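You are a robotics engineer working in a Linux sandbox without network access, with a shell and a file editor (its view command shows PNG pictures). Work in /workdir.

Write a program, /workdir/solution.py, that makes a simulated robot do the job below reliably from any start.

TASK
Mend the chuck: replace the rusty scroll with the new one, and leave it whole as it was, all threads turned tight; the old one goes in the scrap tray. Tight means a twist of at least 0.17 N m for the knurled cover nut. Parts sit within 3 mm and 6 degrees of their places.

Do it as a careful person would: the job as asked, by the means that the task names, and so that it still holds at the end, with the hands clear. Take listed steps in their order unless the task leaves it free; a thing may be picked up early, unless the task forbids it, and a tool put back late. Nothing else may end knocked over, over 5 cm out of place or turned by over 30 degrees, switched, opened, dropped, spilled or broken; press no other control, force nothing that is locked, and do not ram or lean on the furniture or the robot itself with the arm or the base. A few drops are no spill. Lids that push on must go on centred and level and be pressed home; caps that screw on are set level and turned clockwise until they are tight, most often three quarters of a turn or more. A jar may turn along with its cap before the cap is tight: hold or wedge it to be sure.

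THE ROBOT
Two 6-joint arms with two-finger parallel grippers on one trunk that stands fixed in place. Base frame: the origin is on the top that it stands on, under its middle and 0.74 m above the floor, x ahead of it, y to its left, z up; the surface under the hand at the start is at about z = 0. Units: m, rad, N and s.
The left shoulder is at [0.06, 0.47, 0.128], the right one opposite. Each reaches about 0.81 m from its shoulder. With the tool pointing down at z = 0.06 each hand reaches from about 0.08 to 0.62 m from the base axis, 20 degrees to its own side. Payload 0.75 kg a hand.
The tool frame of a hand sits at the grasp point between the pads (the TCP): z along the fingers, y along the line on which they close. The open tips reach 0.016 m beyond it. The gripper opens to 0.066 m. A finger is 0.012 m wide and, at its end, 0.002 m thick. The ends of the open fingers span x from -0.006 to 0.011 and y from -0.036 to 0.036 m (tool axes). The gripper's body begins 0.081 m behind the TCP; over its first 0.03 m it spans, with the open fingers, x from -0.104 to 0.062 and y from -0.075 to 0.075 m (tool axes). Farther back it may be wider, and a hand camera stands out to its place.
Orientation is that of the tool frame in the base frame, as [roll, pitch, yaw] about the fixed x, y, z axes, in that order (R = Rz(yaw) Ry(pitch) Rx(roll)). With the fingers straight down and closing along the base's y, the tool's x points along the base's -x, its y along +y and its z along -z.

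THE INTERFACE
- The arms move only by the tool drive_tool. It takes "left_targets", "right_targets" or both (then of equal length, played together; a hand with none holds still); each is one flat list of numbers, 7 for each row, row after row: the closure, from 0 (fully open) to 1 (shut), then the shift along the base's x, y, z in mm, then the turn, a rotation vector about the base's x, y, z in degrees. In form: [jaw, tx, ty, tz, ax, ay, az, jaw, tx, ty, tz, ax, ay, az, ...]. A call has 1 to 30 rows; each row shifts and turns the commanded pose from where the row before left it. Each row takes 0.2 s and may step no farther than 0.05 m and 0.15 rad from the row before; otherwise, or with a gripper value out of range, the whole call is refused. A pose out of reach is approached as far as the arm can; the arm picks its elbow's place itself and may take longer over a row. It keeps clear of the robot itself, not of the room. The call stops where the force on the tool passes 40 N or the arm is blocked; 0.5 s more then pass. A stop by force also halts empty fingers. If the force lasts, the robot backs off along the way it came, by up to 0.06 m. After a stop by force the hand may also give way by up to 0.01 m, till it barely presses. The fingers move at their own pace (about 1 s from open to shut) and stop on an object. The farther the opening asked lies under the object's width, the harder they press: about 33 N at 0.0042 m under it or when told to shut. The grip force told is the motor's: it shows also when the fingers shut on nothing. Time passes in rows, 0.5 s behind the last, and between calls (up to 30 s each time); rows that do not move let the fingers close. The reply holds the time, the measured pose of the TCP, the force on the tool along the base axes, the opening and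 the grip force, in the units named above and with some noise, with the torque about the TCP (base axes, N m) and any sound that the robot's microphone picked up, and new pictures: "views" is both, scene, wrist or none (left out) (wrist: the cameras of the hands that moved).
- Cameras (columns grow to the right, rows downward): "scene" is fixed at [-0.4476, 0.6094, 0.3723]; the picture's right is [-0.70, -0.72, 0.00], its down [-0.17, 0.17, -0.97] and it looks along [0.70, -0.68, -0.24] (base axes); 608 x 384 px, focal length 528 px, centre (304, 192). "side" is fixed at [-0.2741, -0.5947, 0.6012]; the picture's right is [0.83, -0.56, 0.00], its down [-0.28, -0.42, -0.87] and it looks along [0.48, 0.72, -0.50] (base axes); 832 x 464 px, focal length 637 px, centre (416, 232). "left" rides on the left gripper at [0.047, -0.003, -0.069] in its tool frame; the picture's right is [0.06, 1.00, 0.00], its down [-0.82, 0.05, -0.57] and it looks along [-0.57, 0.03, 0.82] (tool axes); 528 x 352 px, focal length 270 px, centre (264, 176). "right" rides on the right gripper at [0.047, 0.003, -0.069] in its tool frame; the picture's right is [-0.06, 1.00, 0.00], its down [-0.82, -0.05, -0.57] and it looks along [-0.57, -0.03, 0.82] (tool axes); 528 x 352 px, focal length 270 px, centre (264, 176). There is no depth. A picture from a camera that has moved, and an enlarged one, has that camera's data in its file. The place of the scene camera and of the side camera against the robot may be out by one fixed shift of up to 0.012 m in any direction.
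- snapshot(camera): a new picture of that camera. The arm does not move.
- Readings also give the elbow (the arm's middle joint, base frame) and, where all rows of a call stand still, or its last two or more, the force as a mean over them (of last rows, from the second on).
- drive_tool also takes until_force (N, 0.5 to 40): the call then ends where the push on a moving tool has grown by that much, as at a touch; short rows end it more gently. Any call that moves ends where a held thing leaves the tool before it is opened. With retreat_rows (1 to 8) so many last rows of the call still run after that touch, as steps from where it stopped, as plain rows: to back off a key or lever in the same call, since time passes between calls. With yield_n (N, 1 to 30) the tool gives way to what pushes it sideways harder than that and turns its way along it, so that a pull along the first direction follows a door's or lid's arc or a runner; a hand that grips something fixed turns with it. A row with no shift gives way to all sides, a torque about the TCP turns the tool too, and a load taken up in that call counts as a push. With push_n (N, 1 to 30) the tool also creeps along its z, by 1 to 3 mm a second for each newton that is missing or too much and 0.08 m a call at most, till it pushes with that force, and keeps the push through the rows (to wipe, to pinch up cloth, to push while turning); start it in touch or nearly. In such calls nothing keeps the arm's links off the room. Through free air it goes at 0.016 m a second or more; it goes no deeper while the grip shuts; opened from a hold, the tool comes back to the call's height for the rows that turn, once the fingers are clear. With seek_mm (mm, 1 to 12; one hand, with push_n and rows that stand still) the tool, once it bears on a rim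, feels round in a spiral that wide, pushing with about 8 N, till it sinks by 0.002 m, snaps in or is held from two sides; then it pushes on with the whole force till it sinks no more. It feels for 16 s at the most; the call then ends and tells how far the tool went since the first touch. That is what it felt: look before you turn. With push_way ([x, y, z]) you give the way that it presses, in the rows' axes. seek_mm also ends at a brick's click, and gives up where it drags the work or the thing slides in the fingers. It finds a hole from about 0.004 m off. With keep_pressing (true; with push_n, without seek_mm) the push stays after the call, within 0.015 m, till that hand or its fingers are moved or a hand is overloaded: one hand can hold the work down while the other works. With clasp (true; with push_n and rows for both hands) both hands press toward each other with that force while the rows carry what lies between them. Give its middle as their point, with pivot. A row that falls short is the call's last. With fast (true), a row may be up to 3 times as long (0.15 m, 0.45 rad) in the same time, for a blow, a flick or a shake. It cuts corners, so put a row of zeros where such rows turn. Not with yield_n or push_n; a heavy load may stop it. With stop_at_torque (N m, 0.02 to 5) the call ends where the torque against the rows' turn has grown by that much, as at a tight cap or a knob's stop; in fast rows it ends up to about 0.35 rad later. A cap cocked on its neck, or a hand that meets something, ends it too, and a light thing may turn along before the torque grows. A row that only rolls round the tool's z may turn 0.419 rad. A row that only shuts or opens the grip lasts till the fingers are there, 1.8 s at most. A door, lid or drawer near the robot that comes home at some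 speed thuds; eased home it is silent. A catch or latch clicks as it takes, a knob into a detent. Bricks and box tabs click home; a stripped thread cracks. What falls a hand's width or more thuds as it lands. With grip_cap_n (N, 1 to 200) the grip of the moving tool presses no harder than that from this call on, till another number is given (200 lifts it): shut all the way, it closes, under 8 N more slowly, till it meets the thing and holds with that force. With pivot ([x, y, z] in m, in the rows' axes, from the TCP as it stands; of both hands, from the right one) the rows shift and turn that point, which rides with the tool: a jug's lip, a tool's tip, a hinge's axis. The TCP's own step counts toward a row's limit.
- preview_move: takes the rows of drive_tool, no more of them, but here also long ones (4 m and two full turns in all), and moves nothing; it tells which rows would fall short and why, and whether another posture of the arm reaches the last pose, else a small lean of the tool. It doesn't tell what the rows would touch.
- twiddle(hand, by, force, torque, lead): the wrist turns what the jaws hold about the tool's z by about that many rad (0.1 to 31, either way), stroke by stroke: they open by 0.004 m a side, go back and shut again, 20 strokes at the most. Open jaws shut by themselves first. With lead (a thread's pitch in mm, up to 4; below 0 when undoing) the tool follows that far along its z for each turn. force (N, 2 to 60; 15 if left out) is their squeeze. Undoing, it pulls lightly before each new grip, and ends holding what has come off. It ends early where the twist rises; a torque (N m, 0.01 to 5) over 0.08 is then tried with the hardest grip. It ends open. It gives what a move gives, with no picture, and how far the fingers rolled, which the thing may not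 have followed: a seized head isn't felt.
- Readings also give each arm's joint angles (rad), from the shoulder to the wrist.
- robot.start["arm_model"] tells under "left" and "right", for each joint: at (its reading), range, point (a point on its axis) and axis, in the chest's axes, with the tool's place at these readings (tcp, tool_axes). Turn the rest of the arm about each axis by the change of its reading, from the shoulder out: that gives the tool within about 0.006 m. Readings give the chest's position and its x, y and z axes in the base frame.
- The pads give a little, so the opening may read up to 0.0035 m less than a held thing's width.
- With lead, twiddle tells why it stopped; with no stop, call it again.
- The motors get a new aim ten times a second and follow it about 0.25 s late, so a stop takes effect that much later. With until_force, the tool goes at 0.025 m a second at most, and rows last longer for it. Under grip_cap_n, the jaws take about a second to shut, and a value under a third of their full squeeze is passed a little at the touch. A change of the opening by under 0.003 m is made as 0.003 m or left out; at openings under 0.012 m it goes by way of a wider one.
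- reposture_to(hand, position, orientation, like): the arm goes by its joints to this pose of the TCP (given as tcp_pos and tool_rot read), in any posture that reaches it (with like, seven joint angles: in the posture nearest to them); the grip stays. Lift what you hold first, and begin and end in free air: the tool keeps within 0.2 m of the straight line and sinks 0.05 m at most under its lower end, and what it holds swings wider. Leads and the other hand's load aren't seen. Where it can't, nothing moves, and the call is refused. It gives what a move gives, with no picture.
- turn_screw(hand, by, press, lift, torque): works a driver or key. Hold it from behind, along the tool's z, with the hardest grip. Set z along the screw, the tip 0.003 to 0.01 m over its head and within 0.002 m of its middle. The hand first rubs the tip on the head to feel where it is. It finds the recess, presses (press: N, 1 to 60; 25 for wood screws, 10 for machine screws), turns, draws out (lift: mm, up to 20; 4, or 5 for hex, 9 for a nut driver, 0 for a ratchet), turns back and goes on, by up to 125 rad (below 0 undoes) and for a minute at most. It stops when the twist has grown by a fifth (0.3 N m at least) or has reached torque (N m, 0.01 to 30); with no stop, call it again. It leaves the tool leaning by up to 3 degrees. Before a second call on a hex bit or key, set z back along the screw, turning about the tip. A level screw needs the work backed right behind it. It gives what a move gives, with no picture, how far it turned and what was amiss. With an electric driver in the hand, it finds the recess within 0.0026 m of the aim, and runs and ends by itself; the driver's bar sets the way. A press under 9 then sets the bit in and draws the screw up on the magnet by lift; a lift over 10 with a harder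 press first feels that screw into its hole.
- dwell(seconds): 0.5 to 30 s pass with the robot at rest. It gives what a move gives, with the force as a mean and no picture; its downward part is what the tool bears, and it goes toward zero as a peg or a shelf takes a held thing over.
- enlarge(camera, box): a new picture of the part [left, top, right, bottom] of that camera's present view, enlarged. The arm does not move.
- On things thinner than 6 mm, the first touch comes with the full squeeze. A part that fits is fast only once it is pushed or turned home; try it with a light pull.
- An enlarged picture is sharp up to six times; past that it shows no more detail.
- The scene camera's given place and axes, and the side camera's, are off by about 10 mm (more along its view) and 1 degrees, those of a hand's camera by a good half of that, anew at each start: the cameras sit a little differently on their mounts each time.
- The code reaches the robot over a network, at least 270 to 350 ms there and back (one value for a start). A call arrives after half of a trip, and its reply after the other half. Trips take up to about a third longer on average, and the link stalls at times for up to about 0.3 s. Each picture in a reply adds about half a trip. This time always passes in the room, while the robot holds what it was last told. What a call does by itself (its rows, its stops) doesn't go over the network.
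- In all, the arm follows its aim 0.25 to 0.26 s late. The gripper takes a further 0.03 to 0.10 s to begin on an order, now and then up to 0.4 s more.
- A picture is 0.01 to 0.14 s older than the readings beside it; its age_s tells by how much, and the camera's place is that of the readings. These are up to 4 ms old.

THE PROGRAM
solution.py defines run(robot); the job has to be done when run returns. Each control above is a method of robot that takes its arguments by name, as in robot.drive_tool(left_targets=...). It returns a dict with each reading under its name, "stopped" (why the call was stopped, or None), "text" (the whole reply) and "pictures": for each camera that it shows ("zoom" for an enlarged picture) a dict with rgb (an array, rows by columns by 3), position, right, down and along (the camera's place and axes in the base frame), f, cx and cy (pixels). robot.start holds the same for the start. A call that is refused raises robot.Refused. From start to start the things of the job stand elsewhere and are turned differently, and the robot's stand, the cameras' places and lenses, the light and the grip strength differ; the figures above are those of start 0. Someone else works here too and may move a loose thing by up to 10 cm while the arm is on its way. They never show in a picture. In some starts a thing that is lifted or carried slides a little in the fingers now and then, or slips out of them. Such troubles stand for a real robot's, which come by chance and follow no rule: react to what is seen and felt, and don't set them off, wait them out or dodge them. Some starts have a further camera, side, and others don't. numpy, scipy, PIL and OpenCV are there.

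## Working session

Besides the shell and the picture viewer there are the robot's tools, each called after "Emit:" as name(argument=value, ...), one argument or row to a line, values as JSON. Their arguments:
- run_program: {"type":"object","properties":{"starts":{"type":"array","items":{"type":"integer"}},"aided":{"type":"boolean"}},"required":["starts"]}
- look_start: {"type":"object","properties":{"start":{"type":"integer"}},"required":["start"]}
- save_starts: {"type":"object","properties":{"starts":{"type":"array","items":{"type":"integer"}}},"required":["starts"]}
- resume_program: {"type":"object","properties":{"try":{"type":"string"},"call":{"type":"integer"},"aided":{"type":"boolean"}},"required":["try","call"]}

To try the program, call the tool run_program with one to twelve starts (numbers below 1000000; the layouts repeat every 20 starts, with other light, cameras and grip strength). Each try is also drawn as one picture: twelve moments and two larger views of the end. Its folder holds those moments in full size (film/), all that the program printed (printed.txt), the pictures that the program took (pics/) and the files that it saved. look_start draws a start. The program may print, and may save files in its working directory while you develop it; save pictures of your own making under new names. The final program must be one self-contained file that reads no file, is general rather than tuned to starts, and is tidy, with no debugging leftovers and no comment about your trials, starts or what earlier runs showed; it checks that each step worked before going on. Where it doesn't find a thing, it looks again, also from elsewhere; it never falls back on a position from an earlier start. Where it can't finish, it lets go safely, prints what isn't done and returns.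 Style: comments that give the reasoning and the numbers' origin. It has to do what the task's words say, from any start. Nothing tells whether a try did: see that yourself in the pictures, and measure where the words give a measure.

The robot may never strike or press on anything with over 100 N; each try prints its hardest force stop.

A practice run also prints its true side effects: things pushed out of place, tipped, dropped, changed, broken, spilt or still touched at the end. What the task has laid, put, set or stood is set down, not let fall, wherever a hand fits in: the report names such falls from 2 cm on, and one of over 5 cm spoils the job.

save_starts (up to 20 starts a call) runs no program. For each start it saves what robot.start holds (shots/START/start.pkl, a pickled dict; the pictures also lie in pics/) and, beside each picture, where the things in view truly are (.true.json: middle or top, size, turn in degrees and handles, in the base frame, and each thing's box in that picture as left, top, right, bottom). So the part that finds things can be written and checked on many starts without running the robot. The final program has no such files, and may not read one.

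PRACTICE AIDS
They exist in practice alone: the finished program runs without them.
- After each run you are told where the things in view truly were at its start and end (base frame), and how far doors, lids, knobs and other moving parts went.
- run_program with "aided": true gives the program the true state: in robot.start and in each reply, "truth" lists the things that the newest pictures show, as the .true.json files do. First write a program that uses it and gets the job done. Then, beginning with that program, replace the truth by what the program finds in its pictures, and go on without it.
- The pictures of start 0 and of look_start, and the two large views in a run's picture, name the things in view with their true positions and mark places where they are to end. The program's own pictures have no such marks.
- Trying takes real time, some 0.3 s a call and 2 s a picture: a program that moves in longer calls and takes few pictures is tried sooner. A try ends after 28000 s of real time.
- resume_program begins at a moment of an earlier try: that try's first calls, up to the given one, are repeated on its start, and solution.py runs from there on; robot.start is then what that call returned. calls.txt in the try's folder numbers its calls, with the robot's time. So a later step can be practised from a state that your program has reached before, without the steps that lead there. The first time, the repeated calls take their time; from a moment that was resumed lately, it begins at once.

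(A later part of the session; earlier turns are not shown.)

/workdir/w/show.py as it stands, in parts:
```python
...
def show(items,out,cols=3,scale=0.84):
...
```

Emit:
run_program(
  starts=[900,901,902,903,904,905,906,907,908,909,910,912],
)

```text
start 900: the program ran to its end; ended at 2018 s after 1181 calls; force stops 0; side effects: none; picture: runs/059_start900/film.png
truly, at the start (base frame, m): new scroll middle [0.262, -0.244, 0.016], turned 164.0 degrees; green back cover middle [0.17, 0.0, 0.1], turned -90.0 degrees; bevel pinion middle [0.226, 0.0, 0.077], turned 89.0 degrees; bevel pinion middle [0.142, 0.049, 0.077], turned -150.0 degrees; bevel pinion middle [0.142, -0.049, 0.077], turned 151.0 degrees; knurled cover nut middle [0.198, -0.048, 0.1], turned -90.0 degrees; knurled cover nut middle [0.198, 0.048, 0.1], turned -90.0 degrees; knurled cover nut middle [0.114, 0.0, 0.1], turned -90.0 degrees; scrap top [0.2, 0.28, 0.004], turned -90.0 degrees; leaflet middle [0.44, -0.061, 0.133], turned -91.0 degrees; scrap tray middle [0.2, 0.28, 0.016], turned -90.0 degrees
truly, at the end (base frame, m): new scroll middle [0.17, 0.0, 0.071], turned -146.0 degrees; green back cover middle [0.171, 0.001, 0.1], turned -90.0 degrees; bevel pinion middle [0.227, 0.0, 0.077], turned 90.0 degrees; bevel pinion middle [0.142, 0.05, 0.077], turned 29.0 degrees; bevel pinion middle [0.142, -0.049, 0.077], turned 150.0 degrees; knurled cover nut middle [0.198, -0.048, 0.1], turned 124.0 degrees; knurled cover nut middle [0.198, 0.048, 0.1], turned 4.0 degrees; knurled cover nut middle [0.114, 0.0, 0.1], turned 134.0 degrees; rusty scroll middle [0.2, 0.278, 0.02], turned -70.0 degrees; scrap top [0.201, 0.279, 0.004], turned -90.0 degrees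; scrap tray middle [0.201, 0.279, 0.016], turned -90.0 degrees; box of nitrile gloves middle [0.53, 0.48, 0.033], turned -85.0 degrees; lid middle [0.55, -0.56, 0.153], turned -90.0 degrees; leaflet middle [0.44, -0.061, 0.133], turned -91.0 degrees; penetrating oil can middle [0.55, -0.56, 0.081], turned -90.0 degrees
The chuck is whole again with the new scroll, and the rusty one is in the scrap tray.

start 901: the program ran to its end; ended at 1969 s after 1222 calls; force stops 0; side effects: none; picture: runs/059_start901/film.png
truly, at the start (base frame, m): new scroll middle [0.202, -0.231, 0.016], turned -36.0 degrees; green back cover middle [0.17, 0.0, 0.1], turned -90.0 degrees; bevel pinion middle [0.226, 0.0, 0.077], turned 89.0 degrees; bevel pinion middle [0.142, 0.049, 0.077], turned -150.0 degrees; bevel pinion middle [0.142, -0.049, 0.077], turned 151.0 degrees; knurled cover nut middle [0.198, -0.048, 0.1], turned -90.0 degrees; knurled cover nut middle [0.198, 0.048, 0.1], turned -90.0 degrees; knurled cover nut middle [0.114, 0.0, 0.1], turned -90.0 degrees; scrap top [0.2, 0.28, 0.004], turned -90.0 degrees; leaflet middle [0.476, 0.022, 0.133], turned -77.0 degrees; scrap tray middle [0.2, 0.28, 0.016], turned -90.0 degrees; box of nitrile gloves middle [0.53, 0.48, 0.033], turned -85.0 degrees
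truly, at the end (base frame, m): new scroll middle [0.17, 0.0, 0.071], turned 22.0 degrees; green back cover middle [0.17, 0.0, 0.1], turned -90.0 degrees; bevel pinion middle [0.227, 0.0, 0.077], turned 90.0 degrees; bevel pinion middle [0.142, 0.048, 0.077], turned -151.0 degrees; bevel pinion middle [0.142, -0.049, 0.077], turned 150.0 degrees; knurled cover nut middle [0.198, -0.048, 0.1], turned 161.0 degrees; knurled cover nut middle [0.198, 0.048, 0.1], turned -62.0 degrees; knurled cover nut middle [0.114, 0.0, 0.1], turned 134.0 degrees; rusty scroll middle [0.197, 0.279, 0.02], turned -68.0 degrees; scrap top [0.2, 0.28, 0.004], turned -90.0 degrees; scrap tray middle [0.2, 0.28, 0.016], turned -90.0 degrees; lid middle [0.55, -0.56, 0.153], turned -90.0 degrees; box of nitrile gloves middle [0.53, 0.48, 0.033], turned -85.0 degrees; penetrating oil can middle [0.55, -0.56, 0.081], turned -90.0 degrees
The chuck is whole again with the new scroll, and the rusty one is in the scrap tray.

start 902: the program ran to its end; ended at 2059 s after 1228 calls; force stops 0; side effects: none; picture: runs/059_start902/film.png
truly, at the start (base frame, m): new scroll middle [0.183, -0.228, 0.016], turned 120.0 degrees; green back cover middle [0.17, 0.0, 0.1], turned -90.0 degrees; bevel pinion middle [0.226, 0.0, 0.077], turned 89.0 degrees; bevel pinion middle [0.142, 0.049, 0.077], turned -150.0 degrees; bevel pinion middle [0.142, -0.049, 0.077], turned 151.0 degrees; knurled cover nut middle [0.198, -0.048, 0.1], turned -90.0 degrees; knurled cover nut middle [0.198, 0.048, 0.1], turned -90.0 degrees; knurled cover nut middle [0.114, 0.0, 0.1], turned -90.0 degrees; scrap top [0.2, 0.28, 0.004], turned -90.0 degrees; leaflet middle [0.413, -0.043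, 0.133], turned -99.0 degrees; scrap tray middle [0.2, 0.28, 0.016], turned -90.0 degrees
truly, at the end (base frame, m): new scroll middle [0.17, 0.0, 0.071], turned 174.0 degrees; green back cover middle [0.17, -0.001, 0.1], turned -90.0 degrees; bevel pinion middle [0.227, -0.001, 0.077], turned -90.0 degrees; bevel pinion middle [0.142, 0.05, 0.077], turned -150.0 degrees; bevel pinion middle [0.141, -0.048, 0.077], turned 150.0 degrees; knurled cover nut middle [0.198, -0.048, 0.1], turned 140.0 degrees; knurled cover nut middle [0.198, 0.048, 0.1], turned 140.0 degrees; knurled cover nut middle [0.114, 0.0, 0.1], turned 146.0 degrees; rusty scroll middle [0.2, 0.283, 0.02], turned -69.0 degrees; scrap top [0.2, 0.28, 0.004], turned -90.0 degrees; scrap tray middle [0.2, 0.28, 0.016], turned -90.0 degrees; lid middle [0.55, -0.56, 0.153], turned -90.0 degrees; box of nitrile gloves middle [0.53, 0.48, 0.033], turned -85.0 degrees; penetrating oil can middle [0.55, -0.56, 0.081], turned -90.0 degrees; leaflet middle [0.413, -0.043, 0.133], turned -99.0 degrees
The chuck is whole again with the new scroll, and the rusty one is in the scrap tray.

start 903: the program ran to its end; ended at 1909 s after 1176 calls; force stops 0; side effects: none; picture: runs/059_start903/film.png
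truly, at the start (base frame, m): new scroll middle [0.22, -0.183, 0.016], turned -11.0 degrees; green back cover middle [0.17, 0.0, 0.1], turned -90.0 degrees; bevel pinion middle [0.226, 0.0, 0.077], turned 89.0 degrees; bevel pinion middle [0.142, 0.049, 0.077], turned -150.0 degrees; bevel pinion middle [0.142, -0.049, 0.077], turned 151.0 degrees; knurled cover nut middle [0.198, -0.048, 0.1], turned -90.0 degrees; knurled cover nut middle [0.198, 0.048, 0.1], turned -90.0 degrees; knurled cover nut middle [0.114, 0.0, 0.1], turned -90.0 degrees; scrap top [0.2, 0.28, 0.004], turned -90.0 degrees; leaflet middle [0.428, 0.113, 0.133], turned -96.0 degrees; scrap tray middle [0.2, 0.28, 0.016], turned -90.0 degrees
truly, at the end (base frame, m): new scroll middle [0.17, 0.0, 0.071], turned 46.0 degrees; green back cover middle [0.169, -0.001, 0.1], turned -90.0 degrees; bevel pinion middle [0.227, 0.001, 0.077], turned 90.0 degrees; bevel pinion middle [0.142, 0.049, 0.077], turned -150.0 degrees; bevel pinion middle [0.142, -0.049, 0.077], turned 150.0 degrees; knurled cover nut middle [0.198, -0.048, 0.1], turned 136.0 degrees; knurled cover nut middle [0.198, 0.048, 0.1], turned 81.0 degrees; knurled cover nut middle [0.114, 0.0, 0.1], turned 155.0 degrees; rusty scroll middle [0.199, 0.286, 0.02], turned -66.0 degrees; scrap top [0.2, 0.28, 0.004], turned -90.0 degrees; scrap tray middle [0.2, 0.28, 0.016], turned -90.0 degrees; leaflet middle [0.428, 0.113, 0.133], turned -96.0 degrees; lid middle [0.55, -0.56, 0.153], turned -90.0 degrees; box of nitrile gloves middle [0.53, 0.48, 0.033], turned -85.0 degrees; penetrating oil can middle [0.55, -0.56, 0.081], turned -90.0 degrees
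The chuck is whole again with the new scroll, and the rusty one is in the scrap tray.

start 904: the program ran to its end; ended at 1946 s after 1174 calls; force stops 0; side effects: none; picture: runs/059_start904/film.png
truly, at the start (base frame, m): new scroll middle [0.233, -0.188, 0.016], turned 141.0 degrees; green back cover middle [0.17, -0.05, 0.1], turned -90.0 degrees; bevel pinion middle [0.226, -0.05, 0.077], turned 89.0 degrees; bevel pinion middle [0.142, -0.001, 0.077], turned -150.0 degrees; bevel pinion middle [0.142, -0.099, 0.077], turned 151.0 degrees; knurled cover nut middle [0.198, -0.098, 0.1], turned -90.0 degrees; knurled cover nut middle [0.198, -0.002, 0.1], turned -90.0 degrees; knurled cover nut middle [0.114, -0.05, 0.1], turned -90.0 degrees; scrap top [0.2, 0.23, 0.004], turned -90.0 degrees; leaflet middle [0.459, -0.068, 0.133], turned -80.0 degrees; scrap tray middle [0.2, 0.23, 0.016], turned -90.0 degrees
truly, at the end (base frame, m): new scroll middle [0.17, -0.05, 0.071], turned 177.0 degrees; green back cover middle [0.17, -0.049, 0.1], turned -90.0 degrees; bevel pinion middle [0.227, -0.049, 0.077], turned 91.0 degrees; bevel pinion middle [0.142, -0.001, 0.077], turned -151.0 degrees; bevel pinion middle [0.142, -0.099, 0.077], turned 150.0 degrees; knurled cover nut middle [0.198, -0.098, 0.1], turned 137.0 degrees; knurled cover nut middle [0.198, -0.002, 0.1], turned 175.0 degrees; knurled cover nut middle [0.114, -0.05, 0.1], turned -88.0 degrees; rusty scroll middle [0.2, 0.229, 0.02], turned -71.0 degrees; scrap top [0.2, 0.23, 0.004], turned -90.0 degrees; scrap tray middle [0.2, 0.23, 0.016], turned -90.0 degrees; box of nitrile gloves middle [0.53, 0.43, 0.033], turned -85.0 degrees; lid middle [0.55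, -0.61, 0.153], turned -90.0 degrees; leaflet middle [0.459, -0.068, 0.133], turned -80.0 degrees; penetrating oil can middle [0.55, -0.61, 0.081], turned -90.0 degrees
The chuck is whole again with the new scroll, and the rusty one is in the scrap tray.

start 905: the program ran to its end; ended at 1991 s after 1183 calls; force stops 0; side effects: none; picture: runs/059_start905/film.png
truly, at the start (base frame, m): new scroll middle [0.256, -0.43, 0.016], turned -180.0 degrees; green back cover middle [0.17, -0.1, 0.1], turned -90.0 degrees; bevel pinion middle [0.226, -0.1, 0.077], turned 89.0 degrees; bevel pinion middle [0.142, -0.051, 0.077], turned -150.0 degrees; bevel pinion middle [0.142, -0.149, 0.077], turned 151.0 degrees; knurled cover nut middle [0.198, -0.148, 0.1], turned -90.0 degrees; knurled cover nut middle [0.198, -0.052, 0.1], turned -90.0 degrees; knurled cover nut middle [0.115, -0.1, 0.1], turned -90.0 degrees; scrap top [0.2, 0.18, 0.004], turned -90.0 degrees; leaflet middle [0.449, -0.125, 0.133], turned -87.0 degrees; box of nitrile gloves middle [0.53, 0.38, 0.033], turned -85.0 degrees; scrap tray middle [0.2, 0.18, 0.016], turned -90.0 degrees; lid middle [0.55, -0.66, 0.153], turned -90.0 degrees
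truly, at the end (base frame, m): new scroll middle [0.17, -0.1, 0.071], turned -116.0 degrees; green back cover middle [0.169, -0.1, 0.1], turned -90.0 degrees; bevel pinion middle [0.227, -0.1, 0.077], turned -90.0 degrees; bevel pinion middle [0.142, -0.05, 0.077], turned -151.0 degrees; bevel pinion middle [0.141, -0.149, 0.077], turned -30.0 degrees; knurled cover nut middle [0.198, -0.148, 0.1], turned 136.0 degrees; knurled cover nut middle [0.198, -0.052, 0.1], turned 176.0 degrees; knurled cover nut middle [0.115, -0.1, 0.1], turned -164.0 degrees; rusty scroll middle [0.202, 0.181, 0.02], turned -74.0 degrees; scrap top [0.2, 0.18, 0.004], turned -90.0 degrees; scrap tray middle [0.2, 0.18, 0.016], turned -90.0 degrees; leaflet middle [0.449, -0.125, 0.133], turned -87.0 degrees; box of nitrile gloves middle [0.53, 0.38, 0.033], turned -85.0 degrees; lid middle [0.55, -0.66, 0.153], turned -90.0 degrees
The chuck is whole again with the new scroll, and the rusty one is in the scrap tray.

start 906: the program ran to its end; ended at 1913 s after 1158 calls; force stops 0; side effects: none; picture: runs/059_start906/film.png
truly, at the start (base frame, m): new scroll middle [0.197, -0.258, 0.016], turned -77.0 degrees; green back cover middle [0.17, -0.05, 0.1], turned -90.0 degrees; bevel pinion middle [0.226, -0.05, 0.077], turned 89.0 degrees; bevel pinion middle [0.142, -0.001, 0.077], turned -150.0 degrees; bevel pinion middle [0.142, -0.099, 0.077], turned 151.0 degrees; knurled cover nut middle [0.198, -0.098, 0.1], turned -90.0 degrees; knurled cover nut middle [0.198, -0.002, 0.1], turned -90.0 degrees; knurled cover nut middle [0.114, -0.05, 0.1], turned -90.0 degrees; scrap top [0.2, 0.23, 0.004], turned -90.0 degrees; leaflet middle [0.457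, -0.157, 0.133], turned -109.0 degrees; scrap tray middle [0.2, 0.23, 0.016], turned -90.0 degrees; lid middle [0.55, -0.61, 0.153], turned -90.0 degrees
truly, at the end (base frame, m): new scroll middle [0.17, -0.05, 0.071], turned -65.0 degrees; green back cover middle [0.17, -0.05, 0.1], turned -90.0 degrees; bevel pinion middle [0.227, -0.05, 0.077], turned 90.0 degrees; bevel pinion middle [0.142, 0.0, 0.077], turned -150.0 degrees; bevel pinion middle [0.142, -0.099, 0.077], turned 150.0 degrees; knurled cover nut middle [0.198, -0.098, 0.1], turned 140.0 degrees; knurled cover nut middle [0.198, -0.002, 0.1], turned 27.0 degrees; knurled cover nut middle [0.114, -0.05, 0.1], turned -85.0 degrees; rusty scroll middle [0.2, 0.234, 0.02], turned -75.0 degrees; scrap top [0.201, 0.229, 0.004], turned -90.0 degrees; scrap tray middle [0.201, 0.229, 0.016], turned -90.0 degrees; box of nitrile gloves middle [0.53, 0.43, 0.033], turned -85.0 degrees; leaflet middle [0.457, -0.157, 0.133], turned -109.0 degrees; lid middle [0.55, -0.61, 0.153], turned -90.0 degrees; penetrating oil can middle [0.55, -0.61, 0.081], turned -90.0 degrees
The chuck is whole again with the new scroll, and the rusty one is in the scrap tray.

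start 907: the program ran to its end; ended at 1479 s after 941 calls; force stops 0; side effects: none; picture: runs/059_start907/film.png
truly, at the start (base frame, m): new scroll middle [0.143, -0.202, 0.016], turned 15.0 degrees; green back cover middle [0.17, 0.0, 0.1], turned -90.0 degrees; bevel pinion middle [0.226, 0.0, 0.077], turned 89.0 degrees; bevel pinion middle [0.142, 0.049, 0.077], turned -150.0 degrees; bevel pinion middle [0.142, -0.049, 0.077], turned 151.0 degrees; knurled cover nut middle [0.198, -0.048, 0.1], turned -90.0 degrees; knurled cover nut middle [0.198, 0.048, 0.1], turned -90.0 degrees; knurled cover nut middle [0.114, 0.0, 0.1], turned -90.0 degrees; scrap top [0.2, 0.28, 0.004], turned -90.0 degrees; leaflet middle [0.42, -0.051, 0.133], turned -93.0 degrees; scrap tray middle [0.2, 0.28, 0.016], turned -90.0 degrees
truly, at the end (base frame, m): new scroll middle [0.17, 0.0, 0.071], turned 80.0 degrees; green back cover middle [0.239, -0.303, 0.012], turned -136.0 degrees; bevel pinion middle [0.358, -0.444, 0.009], turned 33.0 degrees; bevel pinion middle [0.343, -0.364, 0.009], turned -112.0 degrees; bevel pinion middle [0.277, -0.42, 0.009], turned 64.0 degrees; knurled cover nut middle [0.222, -0.15, 0.008], turned -6.0 degrees; knurled cover nut middle [0.27, -0.128, 0.008], turned 61.0 degrees; knurled cover nut middle [0.044, -0.141, 0.008], turned -51.0 degrees; rusty scroll middle [0.2, 0.283, 0.02], turned -69.0 degrees; scrap top [0.2, 0.28, 0.004], turned -90.0 degrees; scrap tray middle [0.2, 0.28, 0.016], turned -90.0 degrees; lid middle [0.55, -0.56, 0.153], turned -90.0 degrees; box of nitrile gloves middle [0.53, 0.48, 0.033], turned -85.0 degrees; penetrating oil can middle [0.55, -0.56, 0.081], turned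 -90.0 degrees; leaflet middle [0.42, -0.051, 0.133], turned -93.0 degrees
Stopped: the first pinion would not go to its place. Not done: fit the first pinion; fit the second pinion; fit the third pinion; fit the cover; screw on and tighten the first nut; screw on and tighten the second nut; screw on and tighten the third nut

start 908: the program ran to its end; ended at 2053 s after 1238 calls; force stops 0; side effects: none; picture: runs/059_start908/film.png
truly, at the start (base frame, m): new scroll middle [0.258, -0.315, 0.016], turned -37.0 degrees; green back cover middle [0.17, -0.05, 0.1], turned -90.0 degrees; bevel pinion middle [0.226, -0.05, 0.077], turned 89.0 degrees; bevel pinion middle [0.142, -0.001, 0.077], turned -150.0 degrees; bevel pinion middle [0.142, -0.099, 0.077], turned 151.0 degrees; knurled cover nut middle [0.198, -0.098, 0.1], turned -90.0 degrees; knurled cover nut middle [0.198, -0.002, 0.1], turned -90.0 degrees; knurled cover nut middle [0.114, -0.05, 0.1], turned -90.0 degrees; scrap top [0.2, 0.23, 0.004], turned -90.0 degrees; leaflet middle [0.46, 0.001, 0.133], turned -82.0 degrees; scrap tray middle [0.2, 0.23, 0.016], turned -90.0 degrees
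truly, at the end (base frame, m): new scroll middle [0.17, -0.051, 0.071], turned -143.0 degrees; green back cover middle [0.171, -0.05, 0.1], turned -90.0 degrees; bevel pinion middle [0.227, -0.049, 0.077], turned 90.0 degrees; bevel pinion middle [0.142, -0.001, 0.077], turned -150.0 degrees; bevel pinion middle [0.142, -0.099, 0.077], turned -31.0 degrees; knurled cover nut middle [0.198, -0.098, 0.1], turned 159.0 degrees; knurled cover nut middle [0.198, -0.002, 0.1], turned 89.0 degrees; knurled cover nut middle [0.115, -0.05, 0.1], turned -88.0 degrees; rusty scroll middle [0.2, 0.231, 0.02], turned -70.0 degrees; scrap top [0.2, 0.23, 0.004], turned -90.0 degrees; scrap tray middle [0.2, 0.23, 0.016], turned -90.0 degrees; box of nitrile gloves middle [0.53, 0.43, 0.033], turned -85.0 degrees; lid middle [0.55, -0.61, 0.153], turned -90.0 degrees
The rusty scroll slipped out of the fingers; looking for it.
The cover slipped out of the fingers; looking for it.
The chuck is whole again with the new scroll, and the rusty one is in the scrap tray.

start 909: the program ran to its end; ended at 1888 s after 1187 calls; force stops 0; side effects: none; picture: runs/059_start909/film.png
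truly, at the start (base frame, m): new scroll middle [0.18, -0.218, 0.016], turned -102.0 degrees; green back cover middle [0.17, 0.0, 0.1], turned -90.0 degrees; bevel pinion middle [0.226, 0.0, 0.077], turned 89.0 degrees; bevel pinion middle [0.142, 0.049, 0.077], turned -150.0 degrees; bevel pinion middle [0.142, -0.049, 0.077], turned 151.0 degrees; knurled cover nut middle [0.198, -0.048, 0.1], turned -90.0 degrees; knurled cover nut middle [0.198, 0.048, 0.1], turned -90.0 degrees; knurled cover nut middle [0.114, 0.0, 0.1], turned -90.0 degrees; scrap top [0.2, 0.28, 0.004], turned -90.0 degrees; leaflet middle [0.447, 0.054, 0.133], turned -79.0 degrees; scrap tray middle [0.2, 0.28, 0.016], turned -90.0 degrees
truly, at the end (base frame, m): new scroll middle [0.17, 0.0, 0.071], turned -69.0 degrees; green back cover middle [0.17, 0.001, 0.1], turned -90.0 degrees; bevel pinion middle [0.227, 0.0, 0.077], turned 90.0 degrees; bevel pinion middle [0.142, 0.049, 0.077], turned -150.0 degrees; bevel pinion middle [0.142, -0.049, 0.077], turned 150.0 degrees; knurled cover nut middle [0.198, -0.048, 0.1], turned 137.0 degrees; knurled cover nut middle [0.198, 0.048, 0.1], turned -64.0 degrees; knurled cover nut middle [0.114, 0.0, 0.1], turned -106.0 degrees; rusty scroll middle [0.199, 0.281, 0.02], turned -64.0 degrees; scrap top [0.2, 0.28, 0.004], turned -90.0 degrees; scrap tray middle [0.2, 0.28, 0.016], turned -90.0 degrees; lid middle [0.55, -0.56, 0.153], turned -90.0 degrees; box of nitrile gloves middle [0.53, 0.48, 0.033], turned -85.0 degrees; penetrating oil can middle [0.55, -0.56, 0.081], turned -90.0 degrees
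The chuck is whole again with the new scroll, and the rusty one is in the scrap tray.

start 910: the program ran to its end; ended at 2006 s after 1206 calls; force stops 0; side effects: none; picture: runs/059_start910/film.png
truly, at the start (base frame, m): new scroll middle [0.214, -0.189, 0.016], turned 118.0 degrees; green back cover middle [0.17, 0.0, 0.1], turned -90.0 degrees; bevel pinion middle [0.142, 0.049, 0.077], turned -150.0 degrees; bevel pinion middle [0.142, -0.049, 0.077], turned 151.0 degrees; knurled cover nut middle [0.198, -0.048, 0.1], turned -90.0 degrees; knurled cover nut middle [0.198, 0.048, 0.1], turned -90.0 degrees; knurled cover nut middle [0.114, 0.0, 0.1], turned -90.0 degrees; scrap top [0.2, 0.28, 0.004], turned -90.0 degrees; leaflet middle [0.472, 0.085, 0.133], turned -102.0 degrees; scrap tray middle [0.2, 0.28, 0.016], turned -90.0 degrees
truly, at the end (base frame, m): new scroll middle [0.17, 0.0, 0.071], turned 174.0 degrees; green back cover middle [0.17, 0.001, 0.1], turned -90.0 degrees; bevel pinion middle [0.142, 0.05, 0.077], turned -151.0 degrees; bevel pinion middle [0.142, -0.049, 0.077], turned 150.0 degrees; knurled cover nut middle [0.198, -0.048, 0.1], turned 132.0 degrees; knurled cover nut middle [0.198, 0.048, 0.1], turned -141.0 degrees; knurled cover nut middle [0.114, 0.0, 0.1], turned -108.0 degrees; rusty scroll middle [0.203, 0.279, 0.02], turned -64.0 degrees; scrap top [0.2, 0.28, 0.004], turned -90.0 degrees; scrap tray middle [0.2, 0.28, 0.016], turned -90.0 degrees; lid middle [0.55, -0.56, 0.153], turned -90.0 degrees; box of nitrile gloves middle [0.53, 0.48, 0.033], turned -85.0 degrees; penetrating oil can middle [0.55, -0.56, 0.081], turned -90.0 degrees; leaflet middle [0.472, 0.085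, 0.133], turned -102.0 degrees
The chuck is whole again with the new scroll, and the rusty one is in the scrap tray.

start 912: the program ran to its end; ended at 1854 s after 1138 calls; force stops 0; side effects: none; picture: runs/059_start912/film.png
truly, at the start (base frame, m): new scroll middle [0.16, -0.34, 0.016], turned 170.0 degrees; green back cover middle [0.12, -0.1, 0.1], turned -90.0 degrees; bevel pinion middle [0.176, -0.1, 0.077], turned 89.0 degrees; bevel pinion middle [0.092, -0.051, 0.077], turned -150.0 degrees; bevel pinion middle [0.092, -0.149, 0.077], turned 151.0 degrees; knurled cover nut middle [0.148, -0.148, 0.1], turned -90.0 degrees; knurled cover nut middle [0.148, -0.052, 0.1], turned -90.0 degrees; knurled cover nut middle [0.065, -0.1, 0.1], turned -90.0 degrees; scrap top [0.15, 0.18, 0.004], turned -90.0 degrees; leaflet middle [0.351, -0.187, 0.133], turned -95.0 degrees; box of nitrile gloves middle [0.48, 0.38, 0.033], turned -85.0 degrees; lid middle [0.5, -0.66, 0.153], turned -90.0 degrees
truly, at the end (base frame, m): new scroll middle [0.12, -0.1, 0.071], turned -162.0 degrees; green back cover middle [0.12, -0.1, 0.1], turned -90.0 degrees; bevel pinion middle [0.177, -0.099, 0.077], turned 90.0 degrees; bevel pinion middle [0.091, -0.051, 0.077], turned -150.0 degrees; bevel pinion middle [0.091, -0.149, 0.077], turned 150.0 degrees; knurled cover nut middle [0.148, -0.148, 0.1], turned 86.0 degrees; knurled cover nut middle [0.148, -0.052, 0.1], turned -147.0 degrees; knurled cover nut middle [0.065, -0.1, 0.1], turned 72.0 degrees; rusty scroll middle [0.148, 0.18, 0.02], turned -83.0 degrees; scrap top [0.15, 0.179, 0.004], turned -90.0 degrees; leaflet middle [0.351, -0.187, 0.133], turned -95.0 degrees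; box of nitrile gloves middle [0.48, 0.38, 0.033], turned -85.0 degrees; scrap tray middle [0.15, 0.179, 0.016], turned -90.0 degrees; lid middle [0.5, -0.66, 0.153], turned -90.0 degrees; penetrating oil can middle [0.5, -0.66, 0.081], turned -90.0 degrees
The chuck is whole again with the new scroll, and the rusty one is in the scrap tray.
```

```bash
cd /workdir && ls runs/059_start907; ls runs/059_start907/pics | grep png | tail -50 | tr '\n' ' '; echo; grep -nE 'snapshot|enlarge' runs/059_start907/calls.txt | tail -50 | tr '\n' ';'; cat runs/059_start907/printed.txt
```

```text
calls.txt
film
film.png
pics
printed.txt
solution.py
476_right.png 479_right.png 516_zoom.png 518_zoom.png 555_zoom.png 558_zoom.png 593_zoom.png 596_zoom.png 613_left.png 617_left.png 633_left.png 636_left.png 652_left.png 657_right.png 669_right.png 672_right.png 707_right.png 710_right.png 713_right.png 726_zoom.png 729_zoom.png 753_zoom.png 756_zoom.png 782_zoom.png 785_zoom.png 808_zoom.png 811_zoom.png 819_zoom.png 822_zoom.png 844_zoom.png 847_zoom.png 868_zoom.png 871_zoom.png 888_zoom.png 891_zoom.png 898_zoom.png 902_zoom.png 907_zoom.png 911_zoom.png 922_zoom.png 925_zoom.png 937_zoom.png 940_zoom.png 952_zoom.png 956_zoom.png 962_zoom.png 967_zoom.png 978_zoom.png 982_zoom.png 987_zoom.png 
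428:428 750.0 s snapshot;430:430 757.7 s snapshot;466:466 805.4 s enlarge;468:468 812.5 s enlarge;504:504 862.3 s enlarge;507:507 873.0 s enlarge;541:541 918.2 s enlarge;544:544 927.2 s enlarge;560:560 951.9 s snapshot;564:564 964.2 s snapshot;580:580 982.0 s snapshot;582:582 988.7 s snapshot;598:598 1007.3 s snapshot;603:603 1023.3 s snapshot;615:615 1036.8 s snapshot;617:617 1043.1 s snapshot;652:652 1082.6 s snapshot;655:655 1090.8 s snapshot;658:658 1094.2 s snapshot;670:670 1107.4 s enlarge;673:673 1116.5 s enlarge;697:697 1142.2 s enlarge;700:700 1146.9 s enlarge;725:725 1173.7 s enlarge;728:728 1178.3 s enlarge;751:751 1202.7 s enlarge;754:754 1210.4 s enlarge;761:761 1217.6 s enlarge;764:764 1225.3 s enlarge;786:786 1248.9 s enlarge;789:789 1253.7 s enlarge;810:810 1276.2 s enlarge;813:813 1280.3 s enlarge;829:829 1297.5 s enlarge;832:832 1306.8 s enlarge;839:839 1314.0 s enlarge;843:843 1329.2 s enlarge;848:848 1334.2 s enlarge;852:852 1348.1 s enlarge;862:862 1358.6 s enlarge;865:865 1363.0 s enlarge;877:877 1375.9 s enlarge;880:880 1380.0 s enlarge;892:892 1392.5 s enlarge;896:896 1406.3 s enlarge;902:902 1412.3 s enlarge;906:906 1425.5 s enlarge;917:917 1436.9 s enlarge;921:921 1449.8 s enlarge;926:926 1454.9 s enlarge;Stopped: the first pinion would not go to its place. Not done: fit the first pinion; fit the second pinion; fit the third pinion; fit the cover; screw on and tighten the first nut; screw on and tighten the second nut; screw on and tighten the third nut
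```

View /workdir/runs/059_start907/film.png

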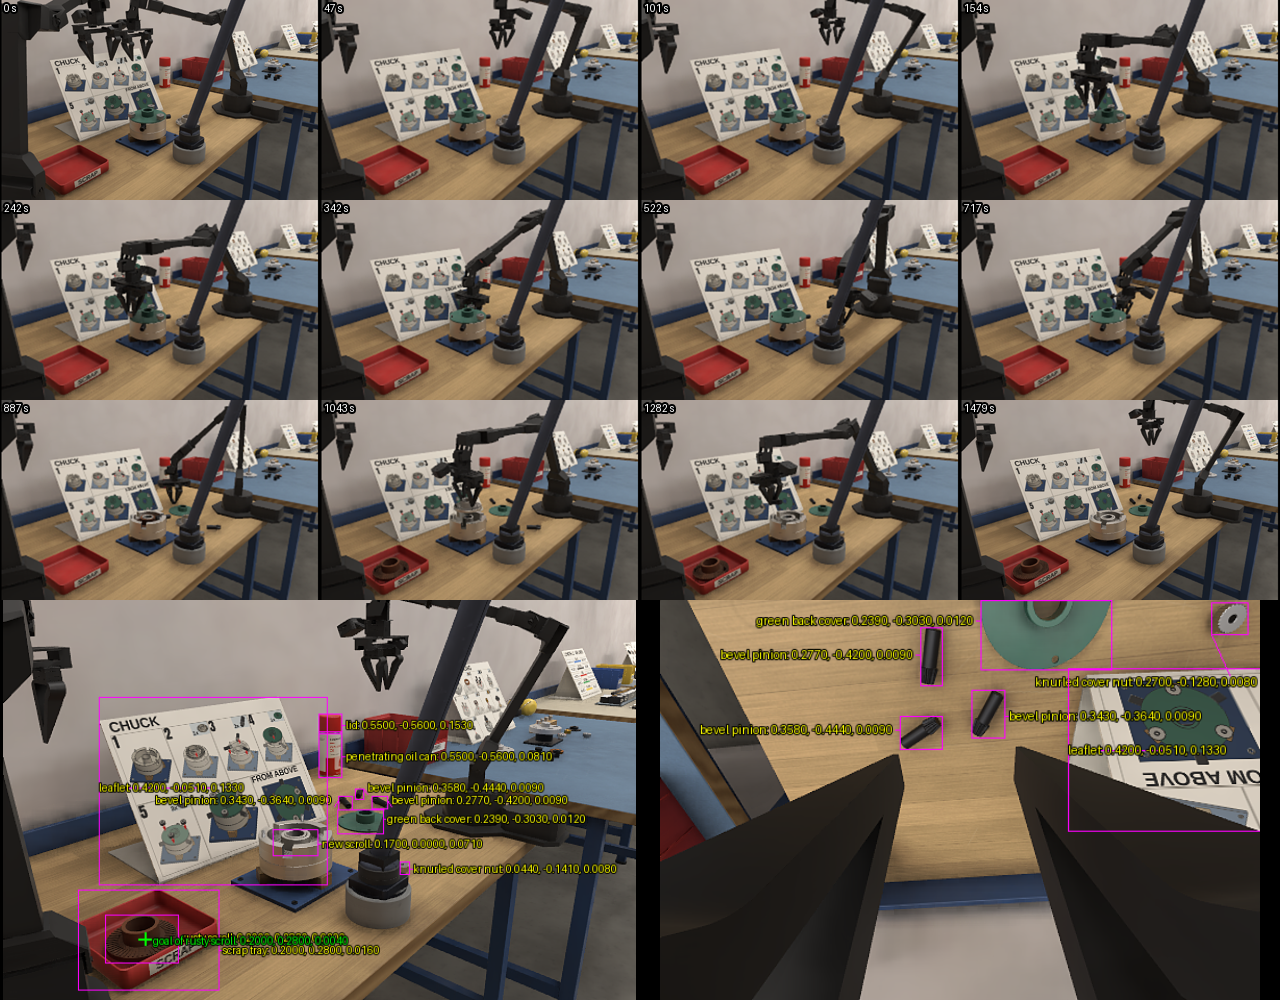

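```bash
cd /workdir && python3 - <<'EOF'
import cv2,numpy as np
d='runs/059_start907/pics/'
names='713_right 726_zoom 729_zoom 753_zoom 756_zoom 782_zoom 811_zoom 819_zoom 822_zoom 844_zoom 891_zoom 898_zoom'.split()
ims=[]
for n in names:
    im=cv2.resize(cv2.imread(d+n+'.png'),(444,296),interpolation=cv2.INTER_AREA); cv2.putText(im,n,(5,18),0,0.55,(0,255,255),2); ims.append(im)
cv2.imwrite('w/show.png',np.vstack([np.hstack(ims[i:i+3]) for i in range(0,12,3)]))
EOF
sed -n 655,700p runs/059_start907/calls.txt | tr '\n' ';'
```

```text
655 1090.8 s snapshot;656 1092.3 s drive_tool;657 1093.9 s drive_tool;658 1094.2 s snapshot;659 1095.6 s drive_tool;660 1096.6 s drive_tool;661 1097.7 s drive_tool;662 1098.7 s drive_tool;663 1099.8 s drive_tool;664 1100.9 s drive_tool;665 1102.6 s drive_tool;666 1103.7 s drive_tool;667 1104.7 s drive_tool;668 1105.8 s drive_tool;669 1107.0 s drive_tool;670 1107.4 s enlarge;671 1114.9 s drive_tool;672 1116.1 s drive_tool;673 1116.5 s enlarge;674 1118.0 s drive_tool;675 1119.1 s drive_tool;676 1120.2 s drive_tool;677 1121.3 s drive_tool;678 1122.3 s drive_tool;679 1123.4 s drive_tool;680 1124.5 s drive_tool;681 1125.6 s drive_tool;682 1126.7 s drive_tool;683 1127.8 s drive_tool;684 1128.9 s drive_tool;685 1129.9 s drive_tool;686 1131.0 s drive_tool;687 1132.1 s drive_tool;688 1133.2 s drive_tool;689 1134.2 s drive_tool;690 1135.3 s drive_tool;691 1136.4 s drive_tool;692 1137.5 s drive_tool;693 1138.6 s drive_tool;694 1139.7 s drive_tool;695 1140.7 s drive_tool;696 1141.8 s drive_tool;697 1142.2 s enlarge;698 1144.6 s drive_tool;699 1146.5 s drive_tool;700 1146.9 s enlarge;
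```

View /workdir/w/show.png

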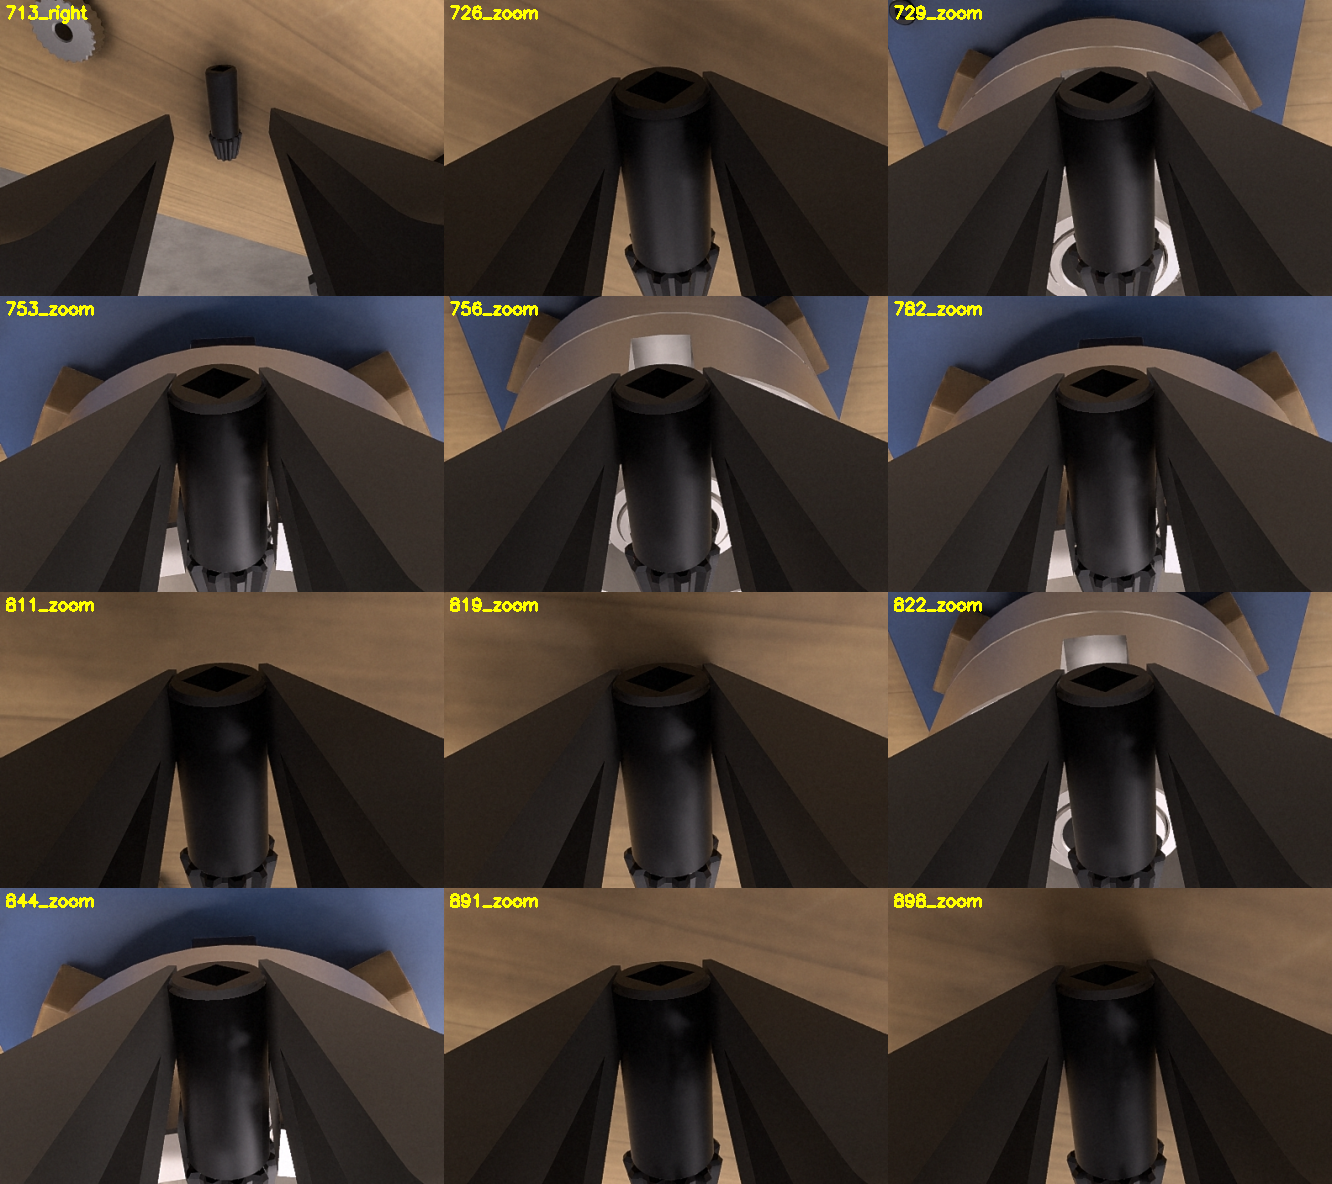

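```bash
cd /workdir && ./mk.sh "LAST=12"; sed -n 110,215p src/b_vision.py
```

```text
    P, uv, outline = P[keep], uv[keep], outline[keep]
    if len(P) == 0:
        return P, np.zeros((0, 2)), np.zeros(0), np.zeros(0, bool)
    t = shot.project(P + 1e-4 * outline[:, 3:6] @ T[:3, :3].T) - uv
    normal = np.c_[-t[:, 1], t[:, 0]] / (norm(t, axis=1, keepdims=True) + 1e-12)
    return (P, normal, *shot.edges(uv, normal, outline[:, 6].astype(int), reach))


class Fit:
    """The pose T at which a shape's outline lies on the edges of a shot.

    prior is the expected pose and spread its standard deviations (shift, then turn). info is the inverse
    covariance that the edges give. Of so many visible points, the share score has an edge within 0.8 pixels:
    0.6 to 0.95 for a true fit and mostly under 0.55 for a false one. rough_score allows half a millimetre more.
    """

    def __init__(self, shot, shape, prior, spread, reaches, start=None):
        T = prior if start is None else start
        pull = np.diag(1 / np.array(spread, float) ** 2)
        self.info = np.zeros((6, 6))
        for reach in reaches:
            J, off = self.linearise(shot, shape, T, reach)
            if len(off) < 6:
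                break
            x, x0 = np.zeros(6), gap(prior, T)
            for scale in np.geomspace(reach * 0.7, max(0.35, reach / 8), 6):      # stray edges fade out by steps
                w = 1 / (1 + ((off - J @ x) / scale) ** 2) ** 2 / max(0.7, reach / 3) ** 2
                self.info = J.T @ (J * w[:, None])
                x = np.linalg.solve(self.info + pull, J.T @ (w * off) - pull @ x0)
            T = nudged(T, x)
        zoom = max(1, round(shot.f / 270))          # the hand cameras' focal length is about 270 pixels
        P, _, off, found = measure(shot, shape, T, 2.5 * zoom)
        miss = (abs(off) - 0.8 * zoom)[found] * norm(P[found] - shot.eye, axis=1) / shot.f
        self.T, self.points, self.hits = T, len(off), int((miss < 0).sum())
        self.score, self.rough_score = np.array([self.hits, (miss < 0.0005).sum()]) / max(self.points, 1)

    @staticmethod
    def linearise(shot, shape, T, reach):
        """The offsets of the edges, and how the outline moves toward them as the pose is nudged."""
        P, normal, off, found = measure(shot, shape, T, reach)
        P, normal, R = P[found], normal[found], shot.T[:3, :3]
        X = (P - shot.eye) @ R
        g = (shot.f / X[:, 2:] * np.c_[normal, -(normal * X[:, :2]).sum(1) / X[:, 2]]) @ R.T
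        return np.c_[g, np.cross(P - T[:3, 3], g)], off[found]


def best_fit(shot, shape, prior, spread, reaches, tries=6, enough=0.9):
    """The best of several fits that begin at scattered poses."""
    scatter = np.random.default_rng(0)
    best = None
    for i in range(tries):
        fit = Fit(shot, shape, prior, spread, reaches, nudged(prior, scatter.normal(0, 0.4, 6) * spread * (i > 0)))
        if best is None or fit.score * math.sqrt(fit.points) > best.score * math.sqrt(best.points):
            best = fit
        if best.score > enough:
            break
    return best


def pack(points, tangents, cue):
    return np.c_[points, tangents, np.full(len(points), cue)]


def ring(centre, radius, n, cue=ANY, eye=None, low=None, hole=False):
    """A level circle; with low, the outline of a cylinder that reaches down to that height."""
    a = (np.arange(n) + 0.5) * 2 * np.pi / n
    out = np.c_[np.cos(a), np.sin(a), 0 * a]
    points = np.array(centre) + radius * out
    if low is not None:
        points[((eye - points) * out).sum(1) > 0, 2] = low
    return pack(points, np.cross(UP, out) * (-1 if hole else 1), cue)


def line(a, b, n, cue=ANY):
    return pack(a + (b - a) * (np.arange(n) + 0.5)[:, None] / n, np.tile((b - a) / norm(b - a), (n, 1)), cue)


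def frustum(eye, z0, r0, z1, r1, cap, n):
    """The silhouette of a dark cone stump round z: its two flanks and its upper (cap 1) or lower (-1) end."""
    slope = (r0 - r1) / (z1 - z0)
    end = ring(UP * z1, r1, 28) if cap > 0 else ring(UP * z0, r0, 28)
    out = np.cross(end[:, 3:6], UP) + UP * slope
    edge = (((eye - end[:, :3]) * out).sum(1) > 0) != ((eye - end[:, :3])[:, 2] * cap > 0)
    parts, outward = [end[edge]], [out[edge] + UP * cap]
    half = math.acos(np.clip((r0 - slope * (eye[2] - z0)) / max(norm(eye[:2]), 1e-6), -1, 1))
    for side in (1, -1):
        w = level(math.atan2(eye[1], eye[0]) + side * half)
        parts.append(line(r0 * w + UP * z0, r1 * w + UP * z1, n))
        outward.append(np.tile(w + UP * slope, (n, 1)))
    P, T = np.vstack(parts)[:, :3], np.vstack(parts)[:, 3:6]
    return pack(P, T * np.sign((np.cross(P - eye, T) * np.vstack(outward)).sum(1))[:, None], DARK)


def unhidden(parts, eye, cylinders):
    """The outlines' points that no upright cylinder (x, y, radius, bottom, top) hides from the eye."""
    outline = np.vstack(parts)
    P = outline[:, :3]
    d = eye - P
    rise = np.where(abs(d[:, 2]) < 1e-6, 1e-6, d[:, 2])
    hidden = np.zeros(len(P), bool)
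    for x, y, radius, z0, z1 in cylinders:
        t0, t1 = np.sort(np.clip((np.array([z0, z1]) - P[:, 2:]) / rise[:, None], 0, 1), 1).T
        w = np.array([x, y]) - P[:, :2]
        t = np.clip((w * d[:, :2]).sum(1) / ((d[:, :2] ** 2).sum(1) + 1e-12), t0, t1)
        hidden |= (t1 > t0 + 1e-6) & (norm(w - t[:, None] * d[:, :2], axis=1) < radius)
    return outline[~hidden]
```

Emit:
run_program(
  starts=[907],
  aided=true,
)

```text
start 907: the program ran to its end; ended at 1217 s after 733 calls; force stops 0; side effects: none; picture: runs/060_start907/film.png
truly, at the start (base frame, m): new scroll middle [0.143, -0.202, 0.016], turned 15.0 degrees; green back cover middle [0.17, 0.0, 0.1], turned -90.0 degrees; bevel pinion middle [0.226, 0.0, 0.077], turned 89.0 degrees; bevel pinion middle [0.142, 0.049, 0.077], turned -150.0 degrees; bevel pinion middle [0.142, -0.049, 0.077], turned 151.0 degrees; knurled cover nut middle [0.198, -0.048, 0.1], turned -90.0 degrees; knurled cover nut middle [0.198, 0.048, 0.1], turned -90.0 degrees; knurled cover nut middle [0.114, 0.0, 0.1], turned -90.0 degrees; scrap top [0.2, 0.28, 0.004], turned -90.0 degrees; leaflet middle [0.42, -0.051, 0.133], turned -93.0 degrees; scrap tray middle [0.2, 0.28, 0.016], turned -90.0 degrees
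truly, at the end (base frame, m): new scroll middle [0.17, 0.0, 0.071], turned 80.0 degrees; green back cover middle [0.24, -0.304, 0.012], turned -136.0 degrees; bevel pinion middle [0.227, -0.001, 0.077], turned 90.0 degrees; bevel pinion middle [0.142, 0.049, 0.077], turned -150.0 degrees; bevel pinion middle [0.274, -0.419, 0.009], turned 64.0 degrees; knurled cover nut middle [0.269, -0.169, 0.008], turned 59.0 degrees; knurled cover nut middle [0.221, -0.141, 0.008], turned 66.0 degrees; knurled cover nut middle [0.06, -0.158, 0.008], turned 6.0 degrees; rusty scroll middle [0.2, 0.285, 0.02], turned -69.0 degrees; scrap top [0.2, 0.28, 0.004], turned -90.0 degrees; scrap tray middle [0.2, 0.28, 0.016], turned -90.0 degrees; lid middle [0.55, -0.56, 0.153], turned -90.0 degrees; box of nitrile gloves middle [0.53, 0.48, 0.033], turned -85.0 degrees; penetrating oil can middle [0.55, -0.56, 0.081], turned -90.0 degrees; leaflet middle [0.42, -0.051, 0.133], turned -93.0 degrees
DONE 1063s real, 28 cpu
```

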